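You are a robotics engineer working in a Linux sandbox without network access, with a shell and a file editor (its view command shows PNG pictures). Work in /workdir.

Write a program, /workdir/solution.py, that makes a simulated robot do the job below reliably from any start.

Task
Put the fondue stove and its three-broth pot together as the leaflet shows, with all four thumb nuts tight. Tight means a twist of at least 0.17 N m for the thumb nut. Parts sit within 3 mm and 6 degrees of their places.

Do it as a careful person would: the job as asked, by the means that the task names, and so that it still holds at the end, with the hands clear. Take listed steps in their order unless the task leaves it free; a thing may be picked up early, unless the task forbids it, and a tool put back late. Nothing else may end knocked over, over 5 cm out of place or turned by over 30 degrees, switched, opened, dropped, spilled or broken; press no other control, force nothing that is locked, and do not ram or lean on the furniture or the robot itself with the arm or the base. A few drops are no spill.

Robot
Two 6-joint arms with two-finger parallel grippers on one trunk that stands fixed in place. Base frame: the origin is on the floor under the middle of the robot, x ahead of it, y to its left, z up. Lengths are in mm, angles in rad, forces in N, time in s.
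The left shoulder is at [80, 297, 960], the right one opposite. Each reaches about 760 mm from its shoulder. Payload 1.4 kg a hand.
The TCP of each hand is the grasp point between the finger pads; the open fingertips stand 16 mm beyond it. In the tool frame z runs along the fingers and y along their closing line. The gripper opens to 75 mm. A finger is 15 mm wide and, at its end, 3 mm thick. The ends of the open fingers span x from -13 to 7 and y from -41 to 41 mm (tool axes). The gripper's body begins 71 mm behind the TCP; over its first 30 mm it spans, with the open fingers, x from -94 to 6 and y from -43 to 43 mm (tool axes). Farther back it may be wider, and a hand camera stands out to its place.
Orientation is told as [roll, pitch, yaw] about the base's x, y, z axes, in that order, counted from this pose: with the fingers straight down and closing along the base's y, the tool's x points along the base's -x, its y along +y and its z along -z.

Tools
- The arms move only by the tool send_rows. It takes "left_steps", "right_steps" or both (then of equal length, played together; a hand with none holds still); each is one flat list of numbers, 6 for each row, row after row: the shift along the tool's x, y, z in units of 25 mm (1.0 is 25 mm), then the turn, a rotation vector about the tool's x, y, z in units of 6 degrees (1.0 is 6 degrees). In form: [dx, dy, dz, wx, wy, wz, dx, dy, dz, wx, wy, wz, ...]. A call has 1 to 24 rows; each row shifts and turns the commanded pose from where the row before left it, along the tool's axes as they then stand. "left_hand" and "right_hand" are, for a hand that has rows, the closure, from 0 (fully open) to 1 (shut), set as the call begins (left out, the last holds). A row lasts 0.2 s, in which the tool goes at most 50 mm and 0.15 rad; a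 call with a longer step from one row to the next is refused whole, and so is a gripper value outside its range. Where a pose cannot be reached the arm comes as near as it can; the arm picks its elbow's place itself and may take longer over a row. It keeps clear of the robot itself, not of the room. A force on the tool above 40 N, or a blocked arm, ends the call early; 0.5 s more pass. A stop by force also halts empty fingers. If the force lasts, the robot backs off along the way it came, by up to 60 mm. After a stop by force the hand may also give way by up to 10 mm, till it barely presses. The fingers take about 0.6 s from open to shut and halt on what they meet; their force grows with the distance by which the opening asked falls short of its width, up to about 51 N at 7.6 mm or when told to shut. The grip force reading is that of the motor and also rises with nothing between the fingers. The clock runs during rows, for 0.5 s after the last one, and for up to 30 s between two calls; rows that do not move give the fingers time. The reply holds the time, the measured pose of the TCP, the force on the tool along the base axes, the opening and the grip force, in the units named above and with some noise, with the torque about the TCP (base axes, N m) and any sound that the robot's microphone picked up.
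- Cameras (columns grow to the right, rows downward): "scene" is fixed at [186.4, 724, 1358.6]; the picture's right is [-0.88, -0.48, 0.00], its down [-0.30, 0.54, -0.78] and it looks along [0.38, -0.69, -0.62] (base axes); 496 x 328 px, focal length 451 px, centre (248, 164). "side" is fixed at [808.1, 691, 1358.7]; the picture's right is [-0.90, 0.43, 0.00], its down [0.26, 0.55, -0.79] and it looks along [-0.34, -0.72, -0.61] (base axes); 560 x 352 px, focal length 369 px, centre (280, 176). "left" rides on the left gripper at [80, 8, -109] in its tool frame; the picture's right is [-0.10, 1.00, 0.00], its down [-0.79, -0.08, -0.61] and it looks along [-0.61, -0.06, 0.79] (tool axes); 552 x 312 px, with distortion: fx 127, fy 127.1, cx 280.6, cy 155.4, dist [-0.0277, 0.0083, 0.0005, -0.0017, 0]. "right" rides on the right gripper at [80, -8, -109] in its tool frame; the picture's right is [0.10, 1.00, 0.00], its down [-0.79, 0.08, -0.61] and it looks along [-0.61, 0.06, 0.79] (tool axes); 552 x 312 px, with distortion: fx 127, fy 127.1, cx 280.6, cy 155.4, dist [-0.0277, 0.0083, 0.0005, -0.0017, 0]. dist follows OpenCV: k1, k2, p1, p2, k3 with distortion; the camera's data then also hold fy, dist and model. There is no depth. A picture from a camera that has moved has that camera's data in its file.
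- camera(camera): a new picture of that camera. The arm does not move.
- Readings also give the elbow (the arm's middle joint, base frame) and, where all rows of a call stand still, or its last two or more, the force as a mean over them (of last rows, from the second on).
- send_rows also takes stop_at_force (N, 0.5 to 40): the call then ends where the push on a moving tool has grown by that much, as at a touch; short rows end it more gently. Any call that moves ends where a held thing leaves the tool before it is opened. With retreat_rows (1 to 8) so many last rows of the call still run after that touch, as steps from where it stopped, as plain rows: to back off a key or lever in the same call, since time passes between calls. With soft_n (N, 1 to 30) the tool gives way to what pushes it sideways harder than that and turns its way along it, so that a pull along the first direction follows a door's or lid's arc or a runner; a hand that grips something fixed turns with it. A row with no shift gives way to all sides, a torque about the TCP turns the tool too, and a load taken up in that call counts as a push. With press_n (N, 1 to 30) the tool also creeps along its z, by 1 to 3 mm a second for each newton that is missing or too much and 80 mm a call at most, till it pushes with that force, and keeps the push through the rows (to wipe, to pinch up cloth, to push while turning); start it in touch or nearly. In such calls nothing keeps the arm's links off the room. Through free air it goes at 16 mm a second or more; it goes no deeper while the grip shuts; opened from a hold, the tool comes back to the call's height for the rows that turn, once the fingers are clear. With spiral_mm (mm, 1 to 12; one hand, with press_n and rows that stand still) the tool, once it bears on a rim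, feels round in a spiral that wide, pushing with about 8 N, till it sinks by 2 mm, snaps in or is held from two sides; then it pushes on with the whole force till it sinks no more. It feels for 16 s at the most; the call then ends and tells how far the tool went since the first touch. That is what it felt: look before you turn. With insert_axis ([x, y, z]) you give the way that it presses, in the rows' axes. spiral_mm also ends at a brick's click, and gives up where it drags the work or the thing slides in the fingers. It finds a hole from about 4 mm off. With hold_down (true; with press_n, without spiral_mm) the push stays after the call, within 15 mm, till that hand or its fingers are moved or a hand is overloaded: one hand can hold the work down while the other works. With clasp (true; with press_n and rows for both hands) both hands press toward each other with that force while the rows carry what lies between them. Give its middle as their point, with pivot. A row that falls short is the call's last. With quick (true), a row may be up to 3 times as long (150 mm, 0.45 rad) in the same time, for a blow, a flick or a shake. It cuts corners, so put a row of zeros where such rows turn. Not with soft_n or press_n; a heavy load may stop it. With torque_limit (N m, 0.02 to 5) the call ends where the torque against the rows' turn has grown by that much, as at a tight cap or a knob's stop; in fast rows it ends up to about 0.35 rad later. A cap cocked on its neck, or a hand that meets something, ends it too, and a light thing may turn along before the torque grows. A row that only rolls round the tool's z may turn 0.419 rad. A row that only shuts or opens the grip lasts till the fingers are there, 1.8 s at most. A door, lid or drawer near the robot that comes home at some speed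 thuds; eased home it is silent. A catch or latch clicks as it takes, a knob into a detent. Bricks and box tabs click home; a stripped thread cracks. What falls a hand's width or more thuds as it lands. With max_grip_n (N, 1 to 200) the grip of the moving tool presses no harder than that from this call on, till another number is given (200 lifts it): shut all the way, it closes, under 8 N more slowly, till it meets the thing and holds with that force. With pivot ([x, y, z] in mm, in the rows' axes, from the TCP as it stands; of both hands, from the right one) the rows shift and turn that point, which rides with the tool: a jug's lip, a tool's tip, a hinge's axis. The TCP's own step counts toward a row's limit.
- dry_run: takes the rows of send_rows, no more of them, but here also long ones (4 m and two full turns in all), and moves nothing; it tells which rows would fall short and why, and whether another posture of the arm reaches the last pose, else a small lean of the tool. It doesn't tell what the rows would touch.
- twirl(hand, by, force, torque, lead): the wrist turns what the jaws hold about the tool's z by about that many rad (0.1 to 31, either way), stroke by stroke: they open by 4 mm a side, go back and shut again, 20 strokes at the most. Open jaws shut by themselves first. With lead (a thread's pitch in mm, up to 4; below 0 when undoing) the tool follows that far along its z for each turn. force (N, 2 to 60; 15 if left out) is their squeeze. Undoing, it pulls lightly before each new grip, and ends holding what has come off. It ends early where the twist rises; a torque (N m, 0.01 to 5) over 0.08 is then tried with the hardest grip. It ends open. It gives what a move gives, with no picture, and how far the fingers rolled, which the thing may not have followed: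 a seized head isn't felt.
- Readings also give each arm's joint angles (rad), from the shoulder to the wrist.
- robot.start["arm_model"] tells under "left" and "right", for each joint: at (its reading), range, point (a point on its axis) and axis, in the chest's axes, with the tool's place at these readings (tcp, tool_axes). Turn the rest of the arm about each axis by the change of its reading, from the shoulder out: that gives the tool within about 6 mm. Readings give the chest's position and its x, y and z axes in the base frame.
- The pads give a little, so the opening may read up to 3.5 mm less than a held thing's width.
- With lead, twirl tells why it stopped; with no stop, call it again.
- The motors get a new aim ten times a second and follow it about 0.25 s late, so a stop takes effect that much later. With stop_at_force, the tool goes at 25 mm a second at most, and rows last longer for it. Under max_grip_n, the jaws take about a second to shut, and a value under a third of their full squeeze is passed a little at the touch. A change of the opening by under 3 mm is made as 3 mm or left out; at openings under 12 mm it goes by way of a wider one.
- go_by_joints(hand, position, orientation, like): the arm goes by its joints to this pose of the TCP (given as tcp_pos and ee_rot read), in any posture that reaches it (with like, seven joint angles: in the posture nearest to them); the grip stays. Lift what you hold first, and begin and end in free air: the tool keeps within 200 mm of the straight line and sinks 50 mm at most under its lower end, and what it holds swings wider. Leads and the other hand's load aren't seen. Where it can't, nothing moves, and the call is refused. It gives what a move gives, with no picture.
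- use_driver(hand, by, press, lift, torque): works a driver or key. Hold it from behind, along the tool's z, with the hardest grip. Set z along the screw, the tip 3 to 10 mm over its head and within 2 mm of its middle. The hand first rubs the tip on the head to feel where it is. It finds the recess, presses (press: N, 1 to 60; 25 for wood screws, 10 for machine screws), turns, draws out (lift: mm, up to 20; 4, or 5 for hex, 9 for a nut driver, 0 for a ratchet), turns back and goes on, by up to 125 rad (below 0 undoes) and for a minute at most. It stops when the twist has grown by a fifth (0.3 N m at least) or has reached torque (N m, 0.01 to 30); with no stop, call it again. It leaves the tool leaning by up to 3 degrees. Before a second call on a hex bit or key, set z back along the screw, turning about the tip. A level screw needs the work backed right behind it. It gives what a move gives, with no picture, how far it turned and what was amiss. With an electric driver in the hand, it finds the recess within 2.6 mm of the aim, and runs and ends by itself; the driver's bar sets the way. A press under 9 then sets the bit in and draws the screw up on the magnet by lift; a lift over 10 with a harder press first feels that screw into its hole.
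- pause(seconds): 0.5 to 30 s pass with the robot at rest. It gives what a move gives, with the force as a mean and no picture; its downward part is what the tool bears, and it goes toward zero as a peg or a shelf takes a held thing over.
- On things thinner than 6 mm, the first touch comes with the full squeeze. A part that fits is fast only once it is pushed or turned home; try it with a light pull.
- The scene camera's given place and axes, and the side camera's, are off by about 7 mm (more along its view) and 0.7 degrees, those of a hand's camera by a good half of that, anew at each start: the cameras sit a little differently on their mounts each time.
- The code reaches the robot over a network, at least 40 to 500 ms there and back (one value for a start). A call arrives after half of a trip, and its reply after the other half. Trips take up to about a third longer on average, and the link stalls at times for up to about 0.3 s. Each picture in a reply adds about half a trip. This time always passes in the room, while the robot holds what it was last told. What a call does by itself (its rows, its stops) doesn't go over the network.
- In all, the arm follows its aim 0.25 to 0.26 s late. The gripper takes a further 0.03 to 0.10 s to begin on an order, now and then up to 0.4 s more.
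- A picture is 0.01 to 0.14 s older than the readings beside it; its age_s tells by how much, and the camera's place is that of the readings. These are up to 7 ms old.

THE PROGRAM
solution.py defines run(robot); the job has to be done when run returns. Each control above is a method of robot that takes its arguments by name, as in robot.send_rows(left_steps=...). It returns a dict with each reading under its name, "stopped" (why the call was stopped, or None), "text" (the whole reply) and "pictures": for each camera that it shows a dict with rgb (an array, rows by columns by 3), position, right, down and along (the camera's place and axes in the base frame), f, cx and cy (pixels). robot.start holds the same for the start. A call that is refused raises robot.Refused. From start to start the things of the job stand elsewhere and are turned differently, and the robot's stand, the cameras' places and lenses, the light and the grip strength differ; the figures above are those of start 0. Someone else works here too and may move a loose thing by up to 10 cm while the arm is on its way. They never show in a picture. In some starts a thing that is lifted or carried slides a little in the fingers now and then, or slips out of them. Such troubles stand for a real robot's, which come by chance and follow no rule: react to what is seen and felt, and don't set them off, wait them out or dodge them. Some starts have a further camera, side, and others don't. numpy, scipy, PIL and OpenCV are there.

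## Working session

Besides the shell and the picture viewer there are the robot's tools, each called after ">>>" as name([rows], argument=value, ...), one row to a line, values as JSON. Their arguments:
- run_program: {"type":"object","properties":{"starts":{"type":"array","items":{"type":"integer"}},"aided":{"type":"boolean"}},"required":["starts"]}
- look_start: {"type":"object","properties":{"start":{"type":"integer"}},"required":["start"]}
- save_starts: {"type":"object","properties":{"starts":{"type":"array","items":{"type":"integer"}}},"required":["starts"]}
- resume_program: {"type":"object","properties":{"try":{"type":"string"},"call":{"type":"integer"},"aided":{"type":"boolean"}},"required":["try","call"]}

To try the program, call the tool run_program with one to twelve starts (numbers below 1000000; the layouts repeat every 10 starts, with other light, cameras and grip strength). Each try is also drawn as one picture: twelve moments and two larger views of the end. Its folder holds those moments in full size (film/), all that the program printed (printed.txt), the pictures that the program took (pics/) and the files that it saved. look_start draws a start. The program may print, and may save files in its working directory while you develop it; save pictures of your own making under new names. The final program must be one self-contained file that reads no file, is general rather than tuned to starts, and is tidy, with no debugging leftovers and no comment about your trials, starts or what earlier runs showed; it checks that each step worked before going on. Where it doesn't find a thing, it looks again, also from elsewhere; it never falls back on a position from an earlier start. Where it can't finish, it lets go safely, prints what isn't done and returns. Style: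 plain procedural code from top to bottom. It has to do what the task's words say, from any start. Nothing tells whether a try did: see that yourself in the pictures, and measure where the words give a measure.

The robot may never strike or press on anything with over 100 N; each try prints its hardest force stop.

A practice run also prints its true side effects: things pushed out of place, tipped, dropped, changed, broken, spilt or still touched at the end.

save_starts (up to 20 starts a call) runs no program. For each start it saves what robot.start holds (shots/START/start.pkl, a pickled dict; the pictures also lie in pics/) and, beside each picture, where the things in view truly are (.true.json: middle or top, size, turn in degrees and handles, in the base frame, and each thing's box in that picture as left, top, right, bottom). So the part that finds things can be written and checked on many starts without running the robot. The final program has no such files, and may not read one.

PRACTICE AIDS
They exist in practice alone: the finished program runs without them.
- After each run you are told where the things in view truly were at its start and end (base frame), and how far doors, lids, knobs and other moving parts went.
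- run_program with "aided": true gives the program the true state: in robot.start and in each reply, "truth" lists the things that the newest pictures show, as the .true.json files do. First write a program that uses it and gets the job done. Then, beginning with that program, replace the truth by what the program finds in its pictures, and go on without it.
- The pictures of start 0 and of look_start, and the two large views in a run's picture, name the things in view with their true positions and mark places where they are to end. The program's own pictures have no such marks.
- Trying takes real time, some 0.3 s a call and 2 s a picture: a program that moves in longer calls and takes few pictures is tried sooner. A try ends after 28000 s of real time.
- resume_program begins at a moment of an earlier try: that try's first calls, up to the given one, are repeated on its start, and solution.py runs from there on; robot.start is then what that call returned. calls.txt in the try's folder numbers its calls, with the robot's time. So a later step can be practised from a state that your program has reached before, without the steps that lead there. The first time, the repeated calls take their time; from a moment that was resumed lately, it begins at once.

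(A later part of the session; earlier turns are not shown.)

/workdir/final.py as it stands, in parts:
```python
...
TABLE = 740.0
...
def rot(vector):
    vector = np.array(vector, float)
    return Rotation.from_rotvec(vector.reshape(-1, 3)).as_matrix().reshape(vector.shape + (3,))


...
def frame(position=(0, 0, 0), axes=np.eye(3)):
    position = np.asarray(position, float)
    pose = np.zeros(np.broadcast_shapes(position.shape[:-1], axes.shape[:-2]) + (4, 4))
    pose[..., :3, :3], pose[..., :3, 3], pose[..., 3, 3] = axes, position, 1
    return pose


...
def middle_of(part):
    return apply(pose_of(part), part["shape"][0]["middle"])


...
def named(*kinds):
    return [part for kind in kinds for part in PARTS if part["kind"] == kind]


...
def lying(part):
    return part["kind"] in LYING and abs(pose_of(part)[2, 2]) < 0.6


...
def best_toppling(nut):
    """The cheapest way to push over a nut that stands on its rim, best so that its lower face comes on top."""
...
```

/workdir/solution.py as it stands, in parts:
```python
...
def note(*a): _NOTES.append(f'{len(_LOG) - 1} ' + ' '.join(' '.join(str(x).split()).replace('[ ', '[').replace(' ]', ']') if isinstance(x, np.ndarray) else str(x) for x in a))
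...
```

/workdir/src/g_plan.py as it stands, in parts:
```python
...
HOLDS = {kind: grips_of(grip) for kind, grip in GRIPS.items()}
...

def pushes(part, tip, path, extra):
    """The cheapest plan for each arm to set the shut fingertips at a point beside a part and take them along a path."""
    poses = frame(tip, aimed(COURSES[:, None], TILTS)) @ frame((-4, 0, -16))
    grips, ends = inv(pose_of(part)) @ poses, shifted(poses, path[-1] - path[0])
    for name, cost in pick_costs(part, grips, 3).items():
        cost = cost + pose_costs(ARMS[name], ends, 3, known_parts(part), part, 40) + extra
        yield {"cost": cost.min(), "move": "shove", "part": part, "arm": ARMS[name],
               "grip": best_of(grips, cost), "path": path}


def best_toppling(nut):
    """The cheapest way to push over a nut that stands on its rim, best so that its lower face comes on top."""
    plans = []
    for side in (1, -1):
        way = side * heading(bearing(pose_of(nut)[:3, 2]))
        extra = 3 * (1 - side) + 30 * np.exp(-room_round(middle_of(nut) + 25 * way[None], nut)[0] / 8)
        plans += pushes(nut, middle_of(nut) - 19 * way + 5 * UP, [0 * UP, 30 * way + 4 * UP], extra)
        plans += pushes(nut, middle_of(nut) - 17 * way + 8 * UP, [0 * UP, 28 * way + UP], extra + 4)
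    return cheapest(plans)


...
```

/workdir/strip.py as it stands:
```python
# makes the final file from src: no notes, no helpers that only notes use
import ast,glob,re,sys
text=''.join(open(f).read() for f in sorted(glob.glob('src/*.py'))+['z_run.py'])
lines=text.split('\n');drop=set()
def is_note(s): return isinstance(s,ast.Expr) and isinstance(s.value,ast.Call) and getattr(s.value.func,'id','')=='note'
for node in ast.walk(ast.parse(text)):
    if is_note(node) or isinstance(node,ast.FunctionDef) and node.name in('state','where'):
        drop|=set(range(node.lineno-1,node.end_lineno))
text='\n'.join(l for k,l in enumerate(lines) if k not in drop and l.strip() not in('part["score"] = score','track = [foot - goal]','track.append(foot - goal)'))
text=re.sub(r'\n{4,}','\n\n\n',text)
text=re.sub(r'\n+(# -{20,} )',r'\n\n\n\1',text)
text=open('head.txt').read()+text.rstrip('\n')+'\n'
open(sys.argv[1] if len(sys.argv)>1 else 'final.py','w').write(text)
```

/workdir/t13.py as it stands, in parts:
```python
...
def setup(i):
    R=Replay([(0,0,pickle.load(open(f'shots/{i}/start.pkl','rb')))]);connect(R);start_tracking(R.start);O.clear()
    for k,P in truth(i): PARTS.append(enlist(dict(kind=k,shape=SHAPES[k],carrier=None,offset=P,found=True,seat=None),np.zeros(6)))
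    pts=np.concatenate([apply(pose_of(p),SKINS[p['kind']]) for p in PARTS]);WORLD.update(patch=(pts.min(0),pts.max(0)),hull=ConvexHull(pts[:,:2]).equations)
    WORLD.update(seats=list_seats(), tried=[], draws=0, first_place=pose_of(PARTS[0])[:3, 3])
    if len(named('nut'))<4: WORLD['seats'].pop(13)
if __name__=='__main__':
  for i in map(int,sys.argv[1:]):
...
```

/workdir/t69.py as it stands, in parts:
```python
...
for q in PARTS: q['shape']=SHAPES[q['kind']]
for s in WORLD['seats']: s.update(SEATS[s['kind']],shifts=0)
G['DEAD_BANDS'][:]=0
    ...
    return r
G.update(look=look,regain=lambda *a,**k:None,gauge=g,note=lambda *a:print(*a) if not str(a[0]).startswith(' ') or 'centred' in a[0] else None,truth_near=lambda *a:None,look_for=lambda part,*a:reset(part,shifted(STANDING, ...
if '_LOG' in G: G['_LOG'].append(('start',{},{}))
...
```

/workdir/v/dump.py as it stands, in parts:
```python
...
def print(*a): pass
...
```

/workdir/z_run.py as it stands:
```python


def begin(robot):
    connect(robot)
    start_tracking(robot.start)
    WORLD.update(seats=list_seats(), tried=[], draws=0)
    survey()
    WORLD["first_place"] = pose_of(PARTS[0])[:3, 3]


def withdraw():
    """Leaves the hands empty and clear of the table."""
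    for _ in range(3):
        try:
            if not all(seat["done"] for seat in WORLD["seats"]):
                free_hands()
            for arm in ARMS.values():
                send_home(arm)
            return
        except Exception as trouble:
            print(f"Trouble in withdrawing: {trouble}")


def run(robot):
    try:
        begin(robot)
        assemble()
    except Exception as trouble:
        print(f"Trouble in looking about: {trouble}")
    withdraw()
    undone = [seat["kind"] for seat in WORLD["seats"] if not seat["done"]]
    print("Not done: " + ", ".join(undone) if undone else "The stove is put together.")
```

```bash
cd /workdir; export OMP_NUM_THREADS=1 OPENBLAS_NUM_THREADS=1; cat dev.py | head -30; (time timeout 280 python t13.py 5 > o13a.txt 2>&1) 2>&1 | grep real & 
python strip.py; awk 'length>120' final.py | wc -l; python -m pyflakes final.py; wc -l final.py
sed -i "s/for s in WORLD\['seats'\]: s.update(SEATS\[s\['kind'\]\],shifts=0)/for s in WORLD['seats']: s.update({'margin':0,**SEATS[s['kind']]},shifts=0)/" t69.py; ls runs/030_*/state_* | head -40 | tr '\n' ' '; wait; cat o13a.txt
```

```text
import pickle,glob,json,sys,time,os
SRC=sorted(glob.glob('/workdir/src/*.py'))
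for f in SRC: exec(compile(open(f).read(),f,'exec'))
np.set_printoptions(precision=2,suppress=True,linewidth=170)
def yaw_of(pose): return np.arctan2(pose[1, 0] - pose[0, 1], pose[0, 0] + pose[1, 1])
NAMES={'steel drip dish':'dish','black burner cup':'cup','blue fuel tin':'tin','brass flame cover':'cover','snuffer lid':'snuffer','wooden leg':'leg','black support ring':'ring','red enamel pot':'pot','three-way divider':'divider','splash guard':'guard','thumb nut':'nut'}
BASES=[(551,-50),(601,0),(651,0),(651,-100),(601,-100),(601,-150),(501,-50),(601,-50),(601,-50),(501,-100)]
def truth(i):
    T=[('base',upright(*BASES[i%10],TABLE))]
    for f in sorted(glob.glob(f'shots/{i%10}/pics/*.true.json')+glob.glob(f'shots/{i%10+10}/pics/*.true.json')):
        for t in json.load(open(f))['things']:
            k=NAMES[t['name']];P=upright(*t['centre'][:2],TABLE,t['yaw']*DEG)
            if k=='divider': P=P@upright(0,-16.5,0,np.pi/2)
            if not any(kk==k and norm(PP[:3,3]-P[:3,3])<5 for kk,PP in T): T.append((k,P))
    return T
def draw(view,things=None,s=2,flip=True):
    im=cv2.resize(np.clip(view['rgb'],0,255).astype(np.uint8)[...,::-1],None,fx=s,fy=s,interpolation=cv2.INTER_CUBIC)
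    if things:
        e=expected_edges(view,things,range(len(things)))
        for p in e['pixel']: cv2.circle(im,tuple(int(round(x*16)) for x in (p+.5)*s-.5),10 if s<4 else 16,(0,255,0),-1,cv2.LINE_AA,4)
    return im[::-1,::-1].copy() if flip and view['focal'][0]<200 else im
def grid(ims,cols,out='v/m.png'):
    h=max(i.shape[0] for i in ims);w=max(i.shape[1] for i in ims);rows=-(-len(ims)//cols)
    M=np.zeros((h*rows,w*cols,3),np.uint8)
    for k,i in enumerate(ims): M[k//cols*h:k//cols*h+i.shape[0],k%cols*w:k%cols*w+i.shape[1]]=i
    cv2.imwrite(out,M)
def loadlog(run):
    L=pickle.load(open(f'runs/{run}/log.pkl','rb'))
    F={c:sorted(glob.glob(f'runs/{run}/pics/*_{c}.png'),key=lambda f:int(os.path.basename(f).split('_')[0])) for c in('left','right','scene','side')}
    for n,(name,k,r) in enumerate(L):
0
2492 final.py
runs/030_start101/state_1104.pkl runs/030_start101/state_124.pkl runs/030_start101/state_1260.pkl runs/030_start101/state_1306.pkl runs/030_start101/state_1370.pkl runs/030_start101/state_164.pkl runs/030_start101/state_17.pkl runs/030_start101/state_196.pkl runs/030_start101/state_310.pkl runs/030_start101/state_348.pkl runs/030_start101/state_385.pkl runs/030_start101/state_423.pkl runs/030_start101/state_462.pkl runs/030_start101/state_498.pkl runs/030_start101/state_714.pkl runs/030_start101/state_83.pkl runs/030_start101/state_954.pkl runs/030_start109/state_106.pkl runs/030_start109/state_1070.pkl runs/030_start109/state_1156.pkl runs/030_start109/state_1197.pkl runs/030_start109/state_141.pkl runs/030_start109/state_17.pkl runs/030_start109/state_173.pkl runs/030_start109/state_213.pkl runs/030_start109/state_252.pkl runs/030_start109/state_291.pkl runs/030_start109/state_328.pkl runs/030_start109/state_367.pkl runs/030_start109/state_402.pkl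 runs/030_start109/state_55.pkl runs/030_start109/state_583.pkl runs/030_start109/state_742.pkl runs/030_start109/state_921.pkl runs/030_start112/state_112.pkl runs/030_start112/state_1152.pkl runs/030_start112/state_1302.pkl runs/030_start112/state_1453.pkl runs/030_start112/state_1499.pkl runs/030_start112/state_150.pkl real	0m18.483s
5 draw base 644 [ 601 -150] [-33 -27   0]| TROUBLE  | park dish [411 -71 740] L 6.6 t40  e83/107| dis R 4.5 t25  e113/73| cup R 3.9 t35  e128/92| tin R 2.8 t40  e75/86| cov R 1.9 t35  e87/92| snu R 3.2 t40  e101/90| leg R 1.2 t55  e97/87| leg R 1.0 t55  e88/95| leg L 0.9 t55  e122/89| leg R 3.7 t65  e53/134| rin R 4.9 t50  e47/112| nut R 2.1 t45  e123/71| [r span 60 t45 c8.9 e59]| nut R 1.6 t45  e132/80| [r span 90 t45 c7.4 e61]| nut L 1.9 t45  e124/72| [r span 120 t30 c4.9 e65]| pot R 1.7 t50  e73/103| div R 0.7 t55  e98/103| gua R 1.3 t45  e103/92 18s
python3.13: No module named pyflakes
```

```bash
cd /workdir; export OMP_NUM_THREADS=1 OPENBLAS_NUM_THREADS=1
cat > names.py <<'E'
import sys,symtable,builtins,re
s=open(sys.argv[1]).read();G={};exec(compile(s,'x','exec'),G);used=set()
def walk(t):
    for y in t.get_symbols():
        if y.is_global() and y.is_referenced():
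            used.add(y.get_name())
            if y.get_name() not in G and not hasattr(builtins,y.get_name()): print('undefined',y.get_name(),t.get_name())
        if t.get_type()=='function' and y.is_local() and not y.is_referenced() and not y.is_parameter() and y.get_name()[0] not in '_.' and not t.get_children(): print('unused local',t.get_name(),y.get_name())
    for c in t.get_children(): walk(c)
walk(symtable.symtable(s,'x','exec'))
print('unused',[k for k in G if k not in used and not k.startswith('__') and len(re.findall(r'\b'+k+r'\b',s))<2])
E
python names.py final.py
(timeout 250 python t69.py runs/030_start101/state_462.pkl final.py 2>&1 | tail -20) &
cat > t99.py <<'E'
exec(open('t13.py').read().split("if __name__")[0])
setup(5)
n=named('nut')[0];print(middle_of(n))
for p in (frame(middle_of(n)+[0,0,0],rot(np.array([0,np.pi/2,0]))),):
    pass
print([ (k,len(v)) for k,v in HOLDS.items()])
import inspect
src=open('src/g_plan.py').read();print(src[src.index('def pushes'):src.index('def best_toppling')+1500])
E
python t99.py; wait
```

```text
undefined k top
undefined name top
undefined x top
undefined z top
undefined y top
undefined corner top
undefined side top
undefined turn top
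undefined kind top
undefined half top
undefined radius top
undefined lean top
undefined count top
undefined shape top
undefined grip top
unused local high_way top
unused []
[430.  223.  746.5]
[('base', 36), ('dish', 36), ('cup', 36), ('tin', 36), ('cover', 36), ('snuffer', 36), ('leg', 36), ('ring', 36), ('nut', 36), ('pot', 36), ('divider', 36), ('guard', 36)]
def pushes(part, tip, path, extra):
    """The cheapest plan for each arm to set the shut fingertips at a point beside a part and take them along a path."""
    poses = frame(tip, aimed(COURSES[:, None], TILTS)) @ frame((-4, 0, -16))
    grips, ends = inv(pose_of(part)) @ poses, shifted(poses, path[-1] - path[0])
    for name, cost in pick_costs(part, grips, 3).items():
        cost = cost + pose_costs(ARMS[name], ends, 3, known_parts(part), part, 40) + extra
        yield {"cost": cost.min(), "move": "shove", "part": part, "arm": ARMS[name],
               "grip": best_of(grips, cost), "path": path}


def best_toppling(nut):
    """The cheapest way to push over a nut that stands on its rim, best so that its lower face comes on top."""
    plans = []
    for side in (1, -1):
        way = side * heading(bearing(pose_of(nut)[:3, 2]))
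        extra = 3 * (1 - side) + 30 * np.exp(-room_round(middle_of(nut) + 25 * way[None], nut)[0] / 8)
        plans += pushes(nut, middle_of(nut) - 19 * way + 5 * UP, [0 * UP, 30 * way + 4 * UP], extra)
        plans += pushes(nut, middle_of(nut) - 17 * way + 8 * UP, [0 * UP, 28 * way + UP], extra + 4)
    return cheapest(plans)


def best_sweep(leg):
    """The cheapest way to roll or slide a fallen leg to where the fingers have more room beside it, or nearer."""
    course, lengths, plans = bearing(pose_of(leg)[:3, 2]), np.arange(0, 65, 5), []
    line = middle_of(leg) + np.outer([-30, 0, 30], heading(course))
    for quarter, way in enumerate(heading(course + COURSES[::9])):
        places = line + np.multiply.outer(lengths, way)[:, None]
        room = room_round(places.reshape(-1, 3), leg).reshape(-1, 3).min(1)
        reach = np.min([norm(places[:, 1, :2] - arm["points"][0, :2]) for arm in ARMS.values()], 0)
        worth = np.minimum(room, 45) - 0.4 * np.maximum(reach, 420) - np.maximum(outside(places[:, 1]), -20)
        gains = (worth - worth[0]) * (np.minimum.accumulate(room) > min(room[0], 14) - 2)
        tips = line - 16 * way if quarter % 2 else [line[1] - 47 * way]
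        path = [-11 * UP, (5 + lengths[gains.argmax()]) * way - 1
Trouble with the nut: 'fingers'
Trouble with the nut: 'fingers'
Trouble with the nut: 'fingers'
Trouble with the nut: 'fingers'
Trouble with the nut: 'fingers'
Trouble with the nut: 'fingers'
Trouble with the nut: 'fingers'
Trouble with the nut: 'fingers'
Trouble with the nut: 'fingers'
Trouble with the nut: 'fingers'
Trouble with the nut: 'fingers'
Trouble with the nut: 'fingers'
Trouble with the nut: 'fingers'
Trouble with the nut: 'fingers'
['nut', 'nut', 'nut', 'nut', 'pot', 'divider', 'guard']
```

```bash
cd /workdir; export OMP_NUM_THREADS=1 OPENBLAS_NUM_THREADS=1
grep -n "def high_way" -A14 final.py
sed -i "s/^G.update(look=look,/G.update(judge_distance=lambda *a:None,look=look,/" t69.py
(timeout 250 python t69.py runs/030_start101/state_462.pkl final.py 2>&1 | tail -20) &
cat > t99.py <<'E'
exec(open('t13.py').read().split("if __name__")[0])
setup(5)
n=named('nut')[0]
n['offset']=frame(middle_of(n)*[1,1,0]+[0,0,TABLE+12],rot(np.array([0,np.pi/2,0])))
print(lying(n));p=best_toppling(n);print(p['cost'],p['path'])
E
python t99.py; wait
```

```text
1406:def high_way(arm, start, goal, lift, pull):
1407-    """Up, over and down again; the high part is drawn toward the shoulder by pull."""
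1408-    top = max(start[2, 3], goal[2, 3]) + lift
1409-    ends = [[pose, shifted(pose, UP * min(top - pose[2, 3], 90 - pull / 2)),
1410-             shifted(pose, UP * (top - pose[2, 3]) + pull * heading(bearing(arm["points"][0] - pose[:3, 3])))]
1411-            for pose in (start, goal)]
1412-    return ends[0] + ends[1][::-1]
1413-
1414-
1415-def route(arm, goal):
1416-    """A track of joint angles to the goal, as clear of the parts as can be; what is out of reach is cut short."""
1417-    start, last, best = tool(arm), solve(arm, goal)[0], (np.inf, None)
1418-    ways = [(0, low_way(arm, start, shifted(goal, 12 * UP)) + [goal])] if arm["load"] else []
1419-    ways += [(0.004 * (lift + pull), high_way(arm, start, goal, lift, pull))
1420-             for lift in (0, 30, 60, 100, 150, 200) for pull in (0, 50, 110)]
True
4.982861849248069 [array([0., 0., 0.]), array([30.,  0.,  4.])]
Trouble with the pot: 'tones'
Trouble with the pot: 'tones'
Trouble with the pot: 'tones'
Trouble with the pot: 'tones'
Trouble with the pot: 'tones'
Trouble with the pot: 'tones'
Trouble with the pot: 'tones'
Trouble with the pot: 'tones'
Trouble with the pot: 'tones'
Trouble with the pot: 'tones'
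Trouble with the pot: 'tones'
Trouble with the pot: 'tones'
Trouble with the pot: 'tones'
Trouble with the pot: 'tones'
['pot', 'divider', 'guard']
```

```bash
cd /workdir; cat src/h_survey.py; cat z_run.py; cat head.txt
```

```text
# ---------------------------------------------------------------- looking about

# Where the left and the right hand look from: x, y, z, course and tilt in degrees.
STATIONS = [((390, 220, 1000, -15, 25), (390, -260, 1000, 15, 25)),
            ((430, 330, 930, 5, 22), (430, -100, 930, 10, 22)),
            ((560, 240, 930, -5, 32), (560, -290, 930, -10, 32)),
            ((430, 80, 930, -15, 22), (380, -320, 930, -20, 18)),
            ((290, 270, 940, 0, 5), (290, -130, 940, 10, 5))]
PLAINEST_FIRST = [("base", "pot", "ring"), ("tin", "cover", "cup", "leg"),
                  ("dish", "guard", "snuffer", "nut", "divider")]
WIDE = (7, 6, 5, 4, 3, 2, 2)


def look(name, reaches=(5, 4, 3, 2, 2)):
    view = take_view(name)
    digest(view, reaches)
    for part in known_parts():
        if part["shown"] > 12 and norm(middle_of(part) - view["pose"][:3, 3]) > 130:
            part["missed"] = (part["missed"] + (part["support"] < 0.15)) * (part["support"] < 0.4)
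    return view


def missing(*kinds):
    return [part for part in named(*(kinds or KINDS)) if not part["found"]]


def survey():
    """Finds all the parts, and learns meanwhile how the arms' readings err."""
    for kind, facts in KINDS.items():
        for _ in range(facts["count"]):
            part = {"kind": kind, "shape": SHAPES[kind], "carrier": None, "offset": np.eye(4),
                    "found": False, "seat": None}
            PARTS.append(enlist(part, np.zeros(6)))
    views = []
    for places in STATIONS:
        glide({name: [station(*place)] for name, place in zip(SIDES, places)})
        for name in SIDES:
            view = take_view(name)
            if not views:
                find(named("ring", "tin", "cover", "leg", "base"), [view], "sure", 60)
            elif len(views) == 1:
                align(view)
            digest(view, WIDE)
            views.append(view)
        if len(views) == 2:
            find(missing("base", "pot", "cup"), recall(views), "sure", 8)
    for kinds in PLAINEST_FIRST:
        find(named(*kinds), recall(views))
    points = np.concatenate([apply(pose_of(part), SKINS[part["kind"]]) for part in known_parts()])
    WORLD.update(patch=(points.min(0), points.max(0)), hull=ConvexHull(points[:, :2]).equations)
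    note("survey", " ".join(f"{p['kind'][:3]}{p['score'] * 100:.0f}" for p in PARTS))


def absent(part):
    """Whether the last picture should have shown a part and didn't."""
    return part["shown"] > 4 and part["support"] < 0.3


def shows(part, view):
    """Whether a view shows a part where it is believed to be, and in its own colours."""
    prepare(view)
    return not absent(part) and rate(view, part["shape"], pose_of(part), np.zeros((1, 3)))[0][0] > 0.3


def memo():
    return WORLD["cov"].copy(), [dict(item) for item in WORLD["items"]]


def fits_better(part, view, earlier, wanted):
    """Whether a part shows as well as wanted at the pose just given to it; if not, all is set back as it was."""
    digest(view, (3, 2, 2))
    note("  regain", part["kind"], f"{wanted:.2f} {part['support']:.2f}")
    if part["support"] >= wanted:
        return True
    WORLD["cov"] = earlier[0]
    for item, before in zip(WORLD["items"], earlier[1]):
        item.update(before)
    move_view(view, pose_of(view["camera"]))
    return False


def regain(part, view, doubt, pivot=None, fair=0.7):
    """Where a part fits a view less than fairly, tries whether it has moved by more than its edges can be followed."""
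    if not part["found"] or part["shown"] < 4 or part["support"] > fair:
        return
    earlier, dice = memo(), np.random.default_rng(0)
    pivot = frame(middle_of(part)) if pivot is None else pivot
    for scale in (1, 0.5, 0.25):
        things = scene_for(view)
        edges = expected_edges(view, things, [k for k, thing in enumerate(things) if thing is part], 4)
        moves = nudged(pivot, dice.normal(size=(1500, 6)) * doubt * scale) @ inv(pivot)
        points = edges["world"][:, None, None] @ np.swapaxes(moves[:, :3, :3], 1, 2)
        strength = edge_strength(view, edges, project(view, points[:, :, 0] + moves[:, :3, 3]), 1 + scale)
        best = moves[(edges["worth"] @ np.clip(strength, 0, 0.25)).argmax()]
        part["offset"] = inv(pose_of(part["carrier"])) @ best @ pose_of(part)
    unsettle(part, doubt / 2, pivot)
    fits_better(part, view, earlier, part["support"] + 0.12)


def follow_handles(pot, view):
    """Tries whether the pot has turned by more than the edges of its handles can be followed."""
    prepare(view)
    turns = [upright(0, 0, 0, yaw) for yaw in yaws_of(60, 2)]
    scores = [rate(view, pot["shape"][1:], pose_of(pot) @ turn, np.zeros((1, 3)))[0][0] for turn in turns]
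    note("  handles", 2 * np.argmax(scores) - 30, f"{max(scores):.2f} {scores[len(turns) // 2]:.2f}")
    if max(scores) > 1.4 * scores[len(turns) // 2] + 0.03:
        pot["offset"] = pot["offset"] @ turns[np.argmax(scores)]
        unsettle(pot, doubts(0, 0, 0, 2))
        digest(view, (3, 2, 2))


def turns_out_otherwise(nut, view):
    """From afar, a nut on its rim looks much like one that lies flat. Tells whether a close view shows the other."""
    if on_stove(nut) or nut["support"] > 0.85:
        return False
    earlier, place, rest = memo(), middle_of(nut)[:2], (STANDING, 0) if lying(nut) else (LYING["nut"], 180)
    nut["found"] = False
    prepare(view)
    reset(nut, next(seek(nut, [view], place - 16, place + 16, *rest))[1], doubts(3, 0.02, 0.01, 6))
    return fits_better(nut, view, earlier, max(0.75, nut["support"] + 0.08))


def shows_other_end(tin, view):
    """A fallen tin has one outline from both ends, but its paste is paler than its rim. Turns it round if need be."""
    pose, brightness = pose_of(tin), np.log(view["tones"][..., 0] + 8)
    top = (view["pose"][:3, 3] - middle_of(tin)) @ pose[:3, 2] > 0
    circles = [project(view, apply(pose, radius * heading(COURSES) + 38 * top * UP)) for radius in (17, 23)]
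    face, rim = (ndimage.map_coordinates(brightness, pixels.T[::-1], order=1, mode="nearest") for pixels in circles)
    mistaken = top != (np.median(face - rim + 0.6 * (face - np.percentile(brightness, 75))) > -0.32)
    if mistaken:
        reset(tin, pose @ frame(38 * UP, rot((np.pi, 0, 0))), doubts(2, 0.1, 0.1, 3))
    return mistaken


def find_near(part, views):
    """Seeks a part on the table round the place where it was."""
    place = middle_of(part)[:2]
    find([part], views, "sure", patch=(place - 140, place + 140), fallen=True)
    note("  find near", part["kind"], f"{part['score']:.2f}", middle_of(part)[:2] - place, f"lean {lean_of(pose_of(part)) / DEG:.0f}")
    if part["found"]:
        digest(views[-1])
        part["found"] = not (part["carrier"] and absent(part))


def go_aside(arm, place, side):
    """Takes a hand to where its camera sees a place from above and from one side; it stays over the parts' patch."""
    away = (place - arm["points"][0]) * [1, 1, 0]
    course = bearing(away) + side * 25 * DEG
    tallest = max(apply(pose_of(part), SKINS[part["kind"]])[:, 2].max() for part in known_parts())
    spot = arm["points"][0] + unit(away) * np.clip(norm(away), 380, 630) - 70 * heading(course)
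    spot[1] = np.clip(spot[1], WORLD["patch"][0][1] + 120, WORLD["patch"][1][1] - 40)
    poses = frame(np.r_[spot[:2], tallest + 55], aimed(course, TILTS))
    travel(arm, best_of(poses, strain(arm, poses) + 3 * TILTS), 75)


def look_for(part, arm, *views):
    """Seeks a part round the place where it was, in the given views and in two more."""
    place, views, part["found"] = middle_of(part), list(views), False
    for side in (1, -1):
        go_aside(arm, place, side)
        views.append(look(arm["name"], WIDE))
    find_near(part, views)


def nearest_arm(place):
    return min(ARMS.values(), key=lambda arm: norm(place - arm["points"][0]))


def review():
    """Follows up the loose parts that have failed to show in several pictures."""
    for part in known_parts(PARTS[0]):
        if not part["carrier"] and part["missed"] > 2:
            note("  review", part["kind"], middle_of(part))
            look_for(part, nearest_arm(middle_of(part)))


def search():
    """Looks all over the table for the parts whose places aren't known."""
    views = []
    for places in STATIONS:
        for name, place in zip(SIDES, places):
            if missing():
                travel(ARMS[name], station(*place), 75)
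                views.append(look(name, WIDE))
        if missing():
            parts = missing()
            find(parts, recall(views), "likely" if places is STATIONS[-1] else "sure", fallen=True)
            note("  search", [(part["kind"], round(part["score"], 2), middle_of(part).round().tolist()) for part in parts])


def begin(robot):
    connect(robot)
    start_tracking(robot.start)
    WORLD.update(seats=list_seats(), tried=[], draws=0)
    survey()
    WORLD["first_place"] = pose_of(PARTS[0])[:3, 3]


def withdraw():
    """Leaves the hands empty and clear of the table."""
    for _ in range(3):
        try:
            if not all(seat["done"] for seat in WORLD["seats"]):
                free_hands()
            for arm in ARMS.values():
                send_home(arm)
            return
        except Exception as trouble:
            print(f"Trouble in withdrawing: {trouble}")


def run(robot):
    try:
        begin(robot)
        assemble()
    except Exception as trouble:
        print(f"Trouble in looking about: {trouble}")
    withdraw()
    undone = [seat["kind"] for seat in WORLD["seats"] if not seat["done"]]
    print("Not done: " + ", ".join(undone) if undone else "The stove is put together.")
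"""Puts the fondue stove and its three-broth pot together, in the order of the leaflet.

The hands' cameras find the parts by the edges of their known shapes, and keep track of them and of the arms' errors.
For each seat in turn a grip is planned, the part is fetched and fed in, and a picture tells whether it sits.
The thumb nuts are turned down stroke by stroke till their twist stops the wrist. After a mishap the hands are freed,
what is lost is sought, and the step is taken up again. Lengths are in mm and angles in rad.
"""
```

```bash
cd /workdir; python strip.py; cp final.py solution.py; cp final.py final_v12.py; cp -r src src_v12; grep -c "note(" solution.py
```

```text
0
```

>>> run_program(starts=[140,141,142,143,144,145,146,147,148,149])

```text
start 140: the program ran to its end; ended at 2591 s after 1369 calls; force stops 0; side effects: none; picture: runs/032_start140/film.png
truly, at the start (base frame, mm): steel drip dish middle [661.0, 322.0, 750.0], turned 44.0 degrees; black burner cup middle [381.0, -110.0, 754.0], turned -90.0 degrees; blue fuel tin middle [309.0, -24.0, 759.0], turned 147.0 degrees; brass flame cover middle [391.0, 14.0, 749.0], turned -92.0 degrees; snuffer lid middle [375.0, 148.0, 751.0], turned -119.0 degrees; wooden leg middle [472.0, 276.0, 780.0], turned 106.0 degrees; wooden leg middle [423.0, 356.0, 780.0], turned -14.0 degrees; wooden leg middle [390.0, -49.0, 780.0], turned -88.0 degrees; wooden leg middle [362.0, 268.0, 780.0], turned 123.0 degrees; black support ring middle [637.0, 149.0, 745.0], turned 84.0 degrees; red enamel pot middle [590.0, -267.0, 785.0], turned -89.0 degrees; three-way divider middle [410.0, -416.0, 788.0], turned -95.0 degrees; splash guard middle [407.0, -236.0, 751.0], turned -97.0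 degrees; thumb nut middle [424.0, 223.0, 746.0], turned -33.0 degrees; thumb nut middle [450.0, 79.0, 746.0], turned -178.0 degrees; thumb nut middle [490.0, 128.0, 746.0], turned 77.0 degrees
truly, at the end (base frame, mm): steel drip dish middle [550.0, -49.0, 762.0], turned -49.0 degrees; black burner cup middle [550.0, -49.0, 770.0], turned -146.0 degrees; blue fuel tin middle [550.0, -49.0, 779.0], turned 108.0 degrees; brass flame cover middle [550.0, -50.0, 793.0], turned 8.0 degrees; snuffer lid middle [550.0, -51.0, 810.0], turned -172.0 degrees; wooden leg middle [484.0, 18.0, 798.0], turned 27.0 degrees; wooden leg middle [482.0, -115.0, 798.0], turned -117.0 degrees; wooden leg middle [617.0, 19.0, 798.0], turned -49.0 degrees; wooden leg middle [617.0, -116.0, 798.0], turned 47.0 degrees; black support ring middle [550.0, -48.0, 843.0], turned 90.0 degrees; red enamel pot middle [550.0, -49.0, 885.0], turned -93.0 degrees; three-way divider middle [541.0, -35.0, 900.0], turned 29.0 degrees; splash guard middle [550.0, -50.0, 934.0], turned -140.0 degrees; thumb nut middle [483.0, -115.0, 854.0], turned -123.0 degrees; thumb nut middle [617.0, 18.0, 854.0], turned -175.0 degrees; thumb nut middle [483.0, 19.0, 854.0], turned 32.0 degrees
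Trouble with the tin: the tin doesn't sit in its place
The stove is put together.

start 141: the program ran to its end; ended at 2405 s after 1463 calls; force stops 0; side effects: none; picture: runs/032_start141/film.png
truly, at the start (base frame, mm): steel drip dish middle [706.0, 379.0, 750.0], turned -95.0 degrees; black burner cup middle [435.0, -58.0, 754.0], turned -85.0 degrees; blue fuel tin middle [414.0, 35.0, 759.0], turned -111.0 degrees; brass flame cover middle [425.0, 131.0, 749.0], turned -98.0 degrees; snuffer lid middle [535.0, 259.0, 751.0], turned 82.0 degrees; wooden leg middle [459.0, 360.0, 780.0], turned -118.0 degrees; wooden leg middle [506.0, 407.0, 780.0], turned 105.0 degrees; wooden leg middle [516.0, 141.0, 780.0], turned -1.0 degrees; wooden leg middle [475.0, 202.0, 780.0], turned -37.0 degrees; black support ring middle [686.0, 198.0, 745.0], turned -79.0 degrees; red enamel pot middle [641.0, -247.0, 785.0], turned -90.0 degrees; three-way divider middle [398.0, -353.0, 788.0], turned 18.0 degrees; splash guard middle [449.0, -195.0, 751.0], turned -94.0 degrees; thumb nut middle [390.0, 435.0, 746.0], turned -101.0 degrees; thumb nut middle [506.0, 353.0, 746.0], turned 13.0 degrees; thumb nut middle [577.0, 326.0, 746.0], turned 120.0 degrees
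truly, at the end (base frame, mm): steel drip dish middle [563.0, -1.0, 762.0], turned -153.0 degrees; black burner cup middle [563.0, 0.0, 770.0], turned -123.0 degrees; blue fuel tin middle [563.0, 1.0, 779.0], turned -122.0 degrees; brass flame cover middle [563.0, 0.0, 793.0], turned -147.0 degrees; snuffer lid middle [562.0, 0.0, 810.0], turned 84.0 degrees; wooden leg middle [494.0, 64.0, 798.0], turned -93.0 degrees; wooden leg middle [498.0, -69.0, 798.0], turned 18.0 degrees; wooden leg middle [632.0, -67.0, 798.0], turned 1.0 degrees; wooden leg middle [628.0, 68.0, 798.0], turned -77.0 degrees; black support ring middle [563.0, -1.0, 843.0], turned -89.0 degrees; red enamel pot middle [564.0, -1.0, 885.0], turned -91.0 degrees; three-way divider middle [555.0, -15.0, 900.0], turned 151.0 degrees; splash guard middle [564.0, -1.0, 934.0], turned -69.0 degrees; thumb nut middle [498.0, -70.0, 854.0], turned 71.0 degrees; thumb nut middle [632.0, -66.0, 854.0], turned -123.0 degrees; thumb nut middle [629.0, 68.0, 854.0], turned 96.0 degrees
The stove is put together.

start 142: the program ran to its end; ended at 3161 s after 1748 calls; force stops 0; side effects: none; picture: runs/032_start142/film.png
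truly, at the start (base frame, mm): steel drip dish middle [714.0, 367.0, 750.0], turned -32.0 degrees; black burner cup middle [495.0, 14.0, 754.0], turned 86.0 degrees; blue fuel tin middle [414.0, -11.0, 759.0], turned 9.0 degrees; brass flame cover middle [481.0, 112.0, 749.0], turned -90.0 degrees; snuffer lid middle [443.0, 187.0, 751.0], turned 104.0 degrees; wooden leg middle [567.0, 223.0, 780.0], turned 97.0 degrees; wooden leg middle [418.0, 120.0, 780.0], turned -118.0 degrees; wooden leg middle [582.0, 383.0, 780.0], turned -51.0 degrees; wooden leg middle [534.0, 327.0, 780.0], turned 111.0 degrees; black support ring middle [699.0, 201.0, 745.0], turned -90.0 degrees; red enamel pot middle [755.0, -246.0, 785.0], turned -83.0 degrees; three-way divider middle [588.0, -380.0, 788.0], turned 109.0 degrees; splash guard middle [546.0, -207.0, 751.0], turned -100.0 degrees; thumb nut middle [495.0, 426.0, 746.0], turned -32.0 degrees; thumb nut middle [438.0, 300.0, 746.0], turned -87.0 degrees; thumb nut middle [499.0, 279.0, 746.0], turned -75.0 degrees
truly, at the end (base frame, mm): steel drip dish middle [618.0, -11.0, 762.0], turned -103.0 degrees; black burner cup middle [618.0, -11.0, 770.0], turned 44.0 degrees; blue fuel tin middle [618.0, -11.0, 779.0], turned -11.0 degrees; brass flame cover middle [617.0, -11.0, 793.0], turned -131.0 degrees; snuffer lid middle [617.0, -11.0, 810.0], turned 131.0 degrees; wooden leg middle [686.0, 54.0, 798.0], turned 49.0 degrees; wooden leg middle [683.0, -80.0, 798.0], turned -142.0 degrees; wooden leg middle [549.0, -76.0, 798.0], turned -131.0 degrees; wooden leg middle [553.0, 58.0, 798.0], turned 33.0 degrees; black support ring middle [619.0, -11.0, 843.0], turned -91.0 degrees; red enamel pot middle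 [618.0, -11.0, 885.0], turned -88.0 degrees; three-way divider middle [610.0, -24.0, 900.0], turned 149.0 degrees; splash guard middle [618.0, -11.0, 934.0], turned -119.0 degrees; thumb nut middle [553.0, 58.0, 854.0], turned -129.0 degrees; thumb nut middle [684.0, -80.0, 854.0], turned -152.0 degrees; thumb nut middle [550.0, -76.0, 854.0], turned 96.0 degrees
The stove is put together.

start 143: the program ran to its end; ended at 2506 s after 1577 calls; force stops 0; side effects: none; picture: runs/032_start143/film.png
truly, at the start (base frame, mm): steel drip dish middle [734.0, 280.0, 750.0], turned 174.0 degrees; black burner cup middle [485.0, -135.0, 754.0], turned -72.0 degrees; blue fuel tin middle [479.0, -19.0, 759.0], turned 108.0 degrees; brass flame cover middle [474.0, 89.0, 749.0], turned 136.0 degrees; snuffer lid middle [426.0, 185.0, 751.0], turned -15.0 degrees; wooden leg middle [507.0, 279.0, 780.0], turned -25.0 degrees; wooden leg middle [556.0, 318.0, 780.0], turned 57.0 degrees; wooden leg middle [636.0, 224.0, 780.0], turned -152.0 degrees; wooden leg middle [547.0, 229.0, 780.0], turned 160.0 degrees; black support ring middle [685.0, 101.0, 745.0], turned -85.0 degrees; red enamel pot middle [714.0, -343.0, 785.0], turned -70.0 degrees; three-way divider middle [510.0, -443.0, 788.0], turned -1.0 degrees; splash guard middle [509.0, -286.0, 751.0], turned -86.0 degrees; thumb nut middle [463.0, 325.0, 746.0], turned 8.0 degrees; thumb nut middle [526.0, 165.0, 746.0], turned 173.0 degrees; thumb nut middle [555.0, 83.0, 746.0], turned -26.0 degrees
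truly, at the end (base frame, mm): steel drip dish middle [607.0, -102.0, 762.0], turned 85.0 degrees; black burner cup middle [607.0, -102.0, 770.0], turned -37.0 degrees; blue fuel tin middle [608.0, -102.0, 779.0], turned 111.0 degrees; brass flame cover middle [608.0, -101.0, 793.0], turned 109.0 degrees; snuffer lid middle [609.0, -101.0, 810.0], turned -29.0 degrees; wooden leg middle [671.0, -31.0, 798.0], turned -93.0 degrees; wooden leg middle [537.0, -38.0, 798.0], turned -18.0 degrees; wooden leg middle [543.0, -171.0, 798.0], turned -162.0 degrees; wooden leg middle [678.0, -165.0, 798.0], turned 134.0 degrees; black support ring middle [607.0, -101.0, 843.0], turned -87.0 degrees; red enamel pot middle [607.0, -101.0, 885.0], turned -87.0 degrees; three-way divider middle [598.0, -88.0, 900.0], turned 30.0 degrees; splash guard middle [607.0, -101.0, 934.0], turned -134.0 degrees; thumb nut middle [671.0, -31.0, 854.0], turned -82.0 degrees; thumb nut middle [538.0, -37.0, 854.0], turned 116.0 degrees; thumb nut middle [678.0, -165.0, 854.0], turned -49.0 degrees
The stove is put together.

start 144: the program ran to its end; ended at 2397 s after 1512 calls; force stops 0; side effects: none; picture: runs/032_start144/film.png
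truly, at the start (base frame, mm): steel drip dish middle [709.0, 278.0, 750.0], turned -140.0 degrees; black burner cup middle [446.0, -154.0, 754.0], turned 151.0 degrees; blue fuel tin middle [418.0, -66.0, 759.0], turned -93.0 degrees; brass flame cover middle [417.0, 43.0, 749.0], turned 143.0 degrees; snuffer lid middle [507.0, 316.0, 751.0], turned -3.0 degrees; wooden leg middle [509.0, 64.0, 780.0], turned 66.0 degrees; wooden leg middle [518.0, 115.0, 780.0], turned -93.0 degrees; wooden leg middle [403.0, 246.0, 780.0], turned -168.0 degrees; wooden leg middle [447.0, 313.0, 780.0], turned -31.0 degrees; black support ring middle [678.0, 98.0, 745.0], turned -81.0 degrees; red enamel pot middle [666.0, -356.0, 785.0], turned 96.0 degrees; three-way divider middle [468.0, -453.0, 788.0], turned 88.0 degrees; splash guard middle [497.0, -296.0, 751.0], turned -89.0 degrees; thumb nut middle [400.0, 332.0, 746.0], turned 149.0 degrees; thumb nut middle [384.0, 149.0, 746.0], turned -81.0 degrees; thumb nut middle [531.0, 165.0, 746.0], turned -5.0 degrees
truly, at the end (base frame, mm): steel drip dish middle [571.0, -122.0, 762.0], turned -152.0 degrees; black burner cup middle [572.0, -122.0, 770.0], turned -156.0 degrees; blue fuel tin middle [573.0, -122.0, 779.0], turned -72.0 degrees; brass flame cover middle [573.0, -122.0, 793.0], turned 113.0 degrees; snuffer lid middle [574.0, -122.0, 810.0], turned -96.0 degrees; wooden leg middle [505.0, -188.0, 798.0], turned -23.0 degrees; wooden leg middle [639.0, -188.0, 798.0], turned -122.0 degrees; wooden leg middle [639.0, -55.0, 798.0], turned 128.0 degrees; wooden leg middle [506.0, -54.0, 798.0], turned -108.0 degrees; black support ring middle [572.0, -121.0, 843.0], turned -90.0 degrees; red enamel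 pot middle [573.0, -120.0, 885.0], turned 91.0 degrees; three-way divider middle [564.0, -134.0, 900.0], turned 151.0 degrees; splash guard middle [572.0, -120.0, 934.0], turned -129.0 degrees; thumb nut middle [505.0, -188.0, 854.0], turned -1.0 degrees; thumb nut middle [639.0, -54.0, 854.0], turned -123.0 degrees; thumb nut middle [505.0, -54.0, 854.0], turned 49.0 degrees
Trouble with the leg: a part slipped out of the right hand
Trouble with the pot: the pot was not where it had been
Trouble with the pot: a part slipped out of the right hand
The stove is put together.

start 145: the program ran to its end; ended at 2025 s after 1234 calls; force stops 0; side effects: none; picture: runs/032_start145/film.png
truly, at the start (base frame, mm): steel drip dish middle [635.0, 243.0, 750.0], turned -175.0 degrees; black burner cup middle [442.0, -219.0, 754.0], turned 155.0 degrees; blue fuel tin middle [501.0, 93.0, 759.0], turned 24.0 degrees; brass flame cover middle [504.0, 9.0, 749.0], turned -103.0 degrees; snuffer lid middle [416.0, 78.0, 751.0], turned -92.0 degrees; wooden leg middle [421.0, 154.0, 780.0], turned -40.0 degrees; wooden leg middle [511.0, 230.0, 780.0], turned -72.0 degrees; wooden leg middle [381.0, 212.0, 780.0], turned -160.0 degrees; wooden leg middle [597.0, 160.0, 780.0], turned 16.0 degrees; black support ring middle [662.0, 46.0, 745.0], turned -90.0 degrees; red enamel pot middle [682.0, -437.0, 785.0], turned 92.0 degrees; three-way divider middle [494.0, -532.0, 788.0], turned -87.0 degrees; splash guard middle [507.0, -364.0, 751.0], turned 4.0 degrees; thumb nut middle [430.0, 223.0, 746.0], turned -164.0 degrees; thumb nut middle [368.0, -152.0, 746.0], turned -163.0 degrees; thumb nut middle [363.0, 2.0, 746.0], turned 66.0 degrees
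truly, at the end (base frame, mm): steel drip dish middle [569.0, -171.0, 762.0], turned 133.0 degrees; black burner cup middle [569.0, -172.0, 770.0], turned 170.0 degrees; blue fuel tin middle [569.0, -172.0, 779.0], turned 40.0 degrees; brass flame cover middle [570.0, -172.0, 793.0], turned -115.0 degrees; snuffer lid middle [570.0, -172.0, 810.0], turned -151.0 degrees; wooden leg middle [635.0, -102.0, 798.0], turned -53.0 degrees; wooden leg middle [501.0, -104.0, 798.0], turned -156.0 degrees; wooden leg middle [636.0, -237.0, 798.0], turned 161.0 degrees; wooden leg middle [502.0, -238.0, 798.0], turned 13.0 degrees; black support ring middle [569.0, -170.0, 843.0], turned -89.0 degrees; red enamel pot middle [570.0, -171.0, 885.0], turned 90.0 degrees; three-way divider middle [560.0, -158.0, 900.0], turned 32.0 degrees; splash guard middle [570.0, -170.0, 934.0], turned -35.0 degrees; thumb nut middle [503.0, -238.0, 854.0], turned 141.0 degrees; thumb nut middle [635.0, -102.0, 854.0], turned 49.0 degrees; thumb nut middle [501.0, -104.0, 854.0], turned -134.0 degrees
The stove is put together.

start 146: the program ran to its end; ended at 2229 s after 1285 calls; force stops 0; side effects: none; picture: runs/032_start146/film.png
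truly, at the start (base frame, mm): steel drip dish middle [577.0, 315.0, 750.0], turned 117.0 degrees; black burner cup middle [347.0, -124.0, 754.0], turned -80.0 degrees; blue fuel tin middle [325.0, -11.0, 759.0], turned -124.0 degrees; brass flame cover middle [423.0, 300.0, 749.0], turned 11.0 degrees; snuffer lid middle [309.0, 161.0, 751.0], turned -79.0 degrees; wooden leg middle [372.0, 201.0, 780.0], turned 23.0 degrees; wooden leg middle [429.0, 228.0, 780.0], turned -112.0 degrees; wooden leg middle [376.0, 83.0, 780.0], turned 104.0 degrees; wooden leg middle [373.0, 147.0, 780.0], turned 142.0 degrees; black support ring middle [598.0, 145.0, 745.0], turned -88.0 degrees; red enamel pot middle [583.0, -242.0, 785.0], turned -3.0 degrees; three-way divider middle [305.0, -435.0, 788.0], turned 104.0 degrees; splash guard middle [362.0, -246.0, 751.0], turned -90.0 degrees; thumb nut middle [303.0, 356.0, 746.0], turned -45.0 degrees; thumb nut middle [388.0, 367.0, 746.0], turned 45.0 degrees; thumb nut middle [455.0, 178.0, 746.0], turned 86.0 degrees
truly, at the end (base frame, mm): steel drip dish middle [501.0, -50.0, 762.0], turned 56.0 degrees; black burner cup middle [502.0, -50.0, 770.0], turned -171.0 degrees; blue fuel tin middle [503.0, -49.0, 779.0], turned 156.0 degrees; brass flame cover middle [503.0, -49.0, 793.0], turned -35.0 degrees; snuffer lid middle [503.0, -49.0, 810.0], turned -80.0 degrees; wooden leg middle [435.0, -117.0, 798.0], turned 48.0 degrees; wooden leg middle [435.0, 17.0, 798.0], turned -72.0 degrees; wooden leg middle [569.0, 17.0, 798.0], turned 54.0 degrees; wooden leg middle [569.0, -117.0, 798.0], turned 48.0 degrees; black support ring middle [502.0, -51.0, 843.0], turned -90.0 degrees; red enamel pot middle [501.0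, -51.0, 885.0], turned 90.0 degrees; three-way divider middle [517.0, -50.0, 900.0], turned -90.0 degrees; splash guard middle [501.0, -50.0, 934.0], turned -2.0 degrees; thumb nut middle [435.0, -117.0, 854.0], turned 36.0 degrees; thumb nut middle [435.0, 17.0, 854.0], turned 134.0 degrees; thumb nut middle [569.0, -117.0, 854.0], turned 11.0 degrees
Trouble with the cover: a part slipped out of the left hand
Trouble with the nut: the nut was not where it had been
Trouble with the nut: a part slipped out of the left hand
Trouble with the nut: the nut doesn't sit in its place
The stove is put together.

start 147: the program ran to its end; ended at 3040 s after 1503 calls; force stops 0; side effects: none; picture: runs/032_start147/film.png
truly, at the start (base frame, mm): steel drip dish middle [742.0, 328.0, 750.0], turned 112.0 degrees; black burner cup middle [441.0, -103.0, 754.0], turned -94.0 degrees; blue fuel tin middle [531.0, 147.0, 759.0], turned 105.0 degrees; brass flame cover middle [438.0, 32.0, 749.0], turned 7.0 degrees; snuffer lid middle [417.0, 135.0, 751.0], turned -75.0 degrees; wooden leg middle [553.0, 372.0, 780.0], turned 166.0 degrees; wooden leg middle [529.0, 253.0, 780.0], turned -50.0 degrees; wooden leg middle [462.0, 295.0, 780.0], turned -140.0 degrees; wooden leg middle [406.0, 338.0, 780.0], turned 118.0 degrees; black support ring middle [683.0, 143.0, 745.0], turned -96.0 degrees; red enamel pot middle [717.0, -310.0, 785.0], turned -91.0 degrees; three-way divider middle [463.0, -397.0, 788.0], turned -88.0 degrees; splash guard middle [459.0, -232.0, 751.0], turned -85.0 degrees; thumb nut middle [492.0, 366.0, 746.0], turned -151.0 degrees; thumb nut middle [429.0, 232.0, 746.0], turned 4.0 degrees; thumb nut middle [593.0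, 327.0, 746.0], turned 103.0 degrees
truly, at the end (base frame, mm): steel drip dish middle [566.0, -31.0, 762.0], turned 67.0 degrees; black burner cup middle [566.0, -30.0, 770.0], turned -154.0 degrees; blue fuel tin middle [567.0, -30.0, 779.0], turned 100.0 degrees; brass flame cover middle [567.0, -30.0, 793.0], turned 38.0 degrees; snuffer lid middle [567.0, -30.0, 810.0], turned -26.0 degrees; wooden leg middle [499.0, -99.0, 798.0], turned 68.0 degrees; wooden leg middle [634.0, -98.0, 798.0], turned -81.0 degrees; wooden leg middle [634.0, 36.0, 798.0], turned 135.0 degrees; wooden leg middle [499.0, 36.0, 798.0], turned 7.0 degrees; black support ring middle [567.0, -31.0, 843.0], turned -90.0 degrees; red enamel pot middle [567.0, -32.0, 885.0], turned -92.0 degrees; three-way divider middle [560.0, -17.0, 900.0], turned 28.0 degrees; splash guard middle [568.0, -31.0, 934.0], turned -126.0 degrees; thumb nut middle [499.0, 36.0, 854.0], turned 155.0 degrees; thumb nut middle [633.0, -98.0, 854.0], turned 22.0 degrees; thumb nut middle [499.0, -98.0, 854.0], turned 44.0 degrees
Trouble with the cup: the cup was not where it had been
Trouble with the snuffer: a part slipped out of the right hand
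Trouble with the nut: the fingers don't get round the nut
Trouble with the nut: the nut was not where it had been
Trouble with the nut: a part slipped out of the right hand
The stove is put together.

start 148: the program ran to its end; ended at 2598 s after 1580 calls; force stops 0; side effects: none; picture: runs/032_start148/film.png
truly, at the start (base frame, mm): steel drip dish middle [787.0, 295.0, 750.0], turned 12.0 degrees; black burner cup middle [428.0, -116.0, 754.0], turned 69.0 degrees; blue fuel tin middle [437.0, -22.0, 759.0], turned 110.0 degrees; brass flame cover middle [431.0, 62.0, 749.0], turned -90.0 degrees; snuffer lid middle [483.0, 282.0, 751.0], turned -47.0 degrees; wooden leg middle [555.0, 271.0, 780.0], turned -43.0 degrees; wooden leg middle [416.0, 304.0, 780.0], turned -163.0 degrees; wooden leg middle [664.0, 292.0, 780.0], turned -82.0 degrees; wooden leg middle [417.0, 189.0, 780.0], turned 123.0 degrees; black support ring middle [708.0, 136.0, 745.0], turned 178.0 degrees; red enamel pot middle [705.0, -261.0, 785.0], turned -89.0 degrees; three-way divider middle [500.0, -401.0, 788.0], turned -62.0 degrees; splash guard middle [471.0, -245.0, 751.0], turned -90.0 degrees; thumb nut middle [512.0, 109.0, 746.0], turned -42.0 degrees; thumb nut middle [606.0, 299.0, 746.0], turned 69.0 degrees; thumb nut middle [411.0, 122.0, 746.0], turned 95.0 degrees
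truly, at the end (base frame, mm): steel drip dish middle [560.0, -42.0, 762.0], turned -8.0 degrees; black burner cup middle [560.0, -42.0, 770.0], turned 77.0 degrees; blue fuel tin middle [560.0, -42.0, 779.0], turned 117.0 degrees; brass flame cover middle [561.0, -42.0, 793.0], turned -52.0 degrees; snuffer lid middle [561.0, -43.0, 810.0], turned -61.0 degrees; wooden leg middle [628.0, 25.0, 798.0], turned -81.0 degrees; wooden leg middle [492.0, -106.0, 798.0], turned 114.0 degrees; wooden leg middle [495.0, 27.0, 798.0], turned -78.0 degrees; wooden leg middle [626.0, -109.0, 798.0], turned 89.0 degrees; black support ring middle [560.0, -41.0, 843.0], turned 179.0 degrees; red enamel pot middle [559.0, -40.0, 885.0], turned -91.0 degrees; three-way divider middle [553.0, -25.0, 900.0], turned 28.0 degrees; splash guard middle [559.0, -39.0, 934.0], turned -13.0 degrees; thumb nut middle [495.0, 27.0, 854.0], turned -89.0 degrees; thumb nut middle [629.0, 25.0, 854.0], turned 15.0 degrees; thumb nut middle [627.0, -109.0, 854.0], turned 58.0 degrees
The stove is put together.

start 149: the program ran to its end; ended at 2070 s after 1195 calls; force stops 0; side effects: none; picture: runs/032_start149/film.png
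truly, at the start (base frame, mm): steel drip dish middle [515.0, 261.0, 750.0], turned -164.0 degrees; black burner cup middle [307.0, -159.0, 754.0], turned -10.0 degrees; blue fuel tin middle [342.0, -75.0, 759.0], turned -82.0 degrees; brass flame cover middle [293.0, 15.0, 749.0], turned 154.0 degrees; snuffer lid middle [338.0, 107.0, 751.0], turned -111.0 degrees; wooden leg middle [345.0, 232.0, 780.0], turned -97.0 degrees; wooden leg middle [656.0, 265.0, 780.0], turned -107.0 degrees; wooden leg middle [678.0, 219.0, 780.0], turned -113.0 degrees; wooden leg middle [280.0, 321.0, 780.0], turned 148.0 degrees; black support ring middle [536.0, 98.0, 745.0], turned -97.0 degrees; red enamel pot middle [612.0, -405.0, 785.0], turned -85.0 degrees; three-way divider middle [355.0, -451.0, 788.0], turned -107.0 degrees; splash guard middle [337.0, -289.0, 751.0], turned -88.0 degrees; thumb nut middle [403.0, 133.0, 746.0], turned -153.0 degrees; thumb nut middle [338.0, 299.0, 746.0], turned 158.0 degrees; thumb nut middle [400.0, 41.0, 746.0], turned 27.0 degrees
truly, at the end (base frame, mm): steel drip dish middle [500.0, -99.0, 762.0], turned 166.0 degrees; black burner cup middle [500.0, -98.0, 770.0], turned -83.0 degrees; blue fuel tin middle [500.0, -98.0, 779.0], turned -142.0 degrees; snuffer lid middle [499.0, -98.0, 810.0], turned -178.0 degrees; wooden leg middle [567.0, -31.0, 798.0], turned -138.0 degrees; wooden leg middle [433.0, -32.0, 798.0], turned -87.0 degrees; wooden leg middle [433.0, -166.0, 798.0], turned -162.0 degrees; wooden leg middle [568.0, -165.0, 798.0], turned 107.0 degrees; black support ring middle [501.0, -98.0, 843.0], turned -90.0 degrees; red enamel pot middle [502.0, -98.0, 885.0], turned -87.0 degrees; three-way divider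 middle [493.0, -85.0, 900.0], turned 32.0 degrees; splash guard middle [502.0, -98.0, 934.0], turned -136.0 degrees; thumb nut middle [566.0, -31.0, 854.0], turned 169.0 degrees; thumb nut middle [433.0, -166.0, 854.0], turned 23.0 degrees; thumb nut middle [567.0, -165.0, 854.0], turned -23.0 degrees; thumb nut middle [432.0, -32.0, 854.0], turned 144.0 degrees
The stove is put together.
```

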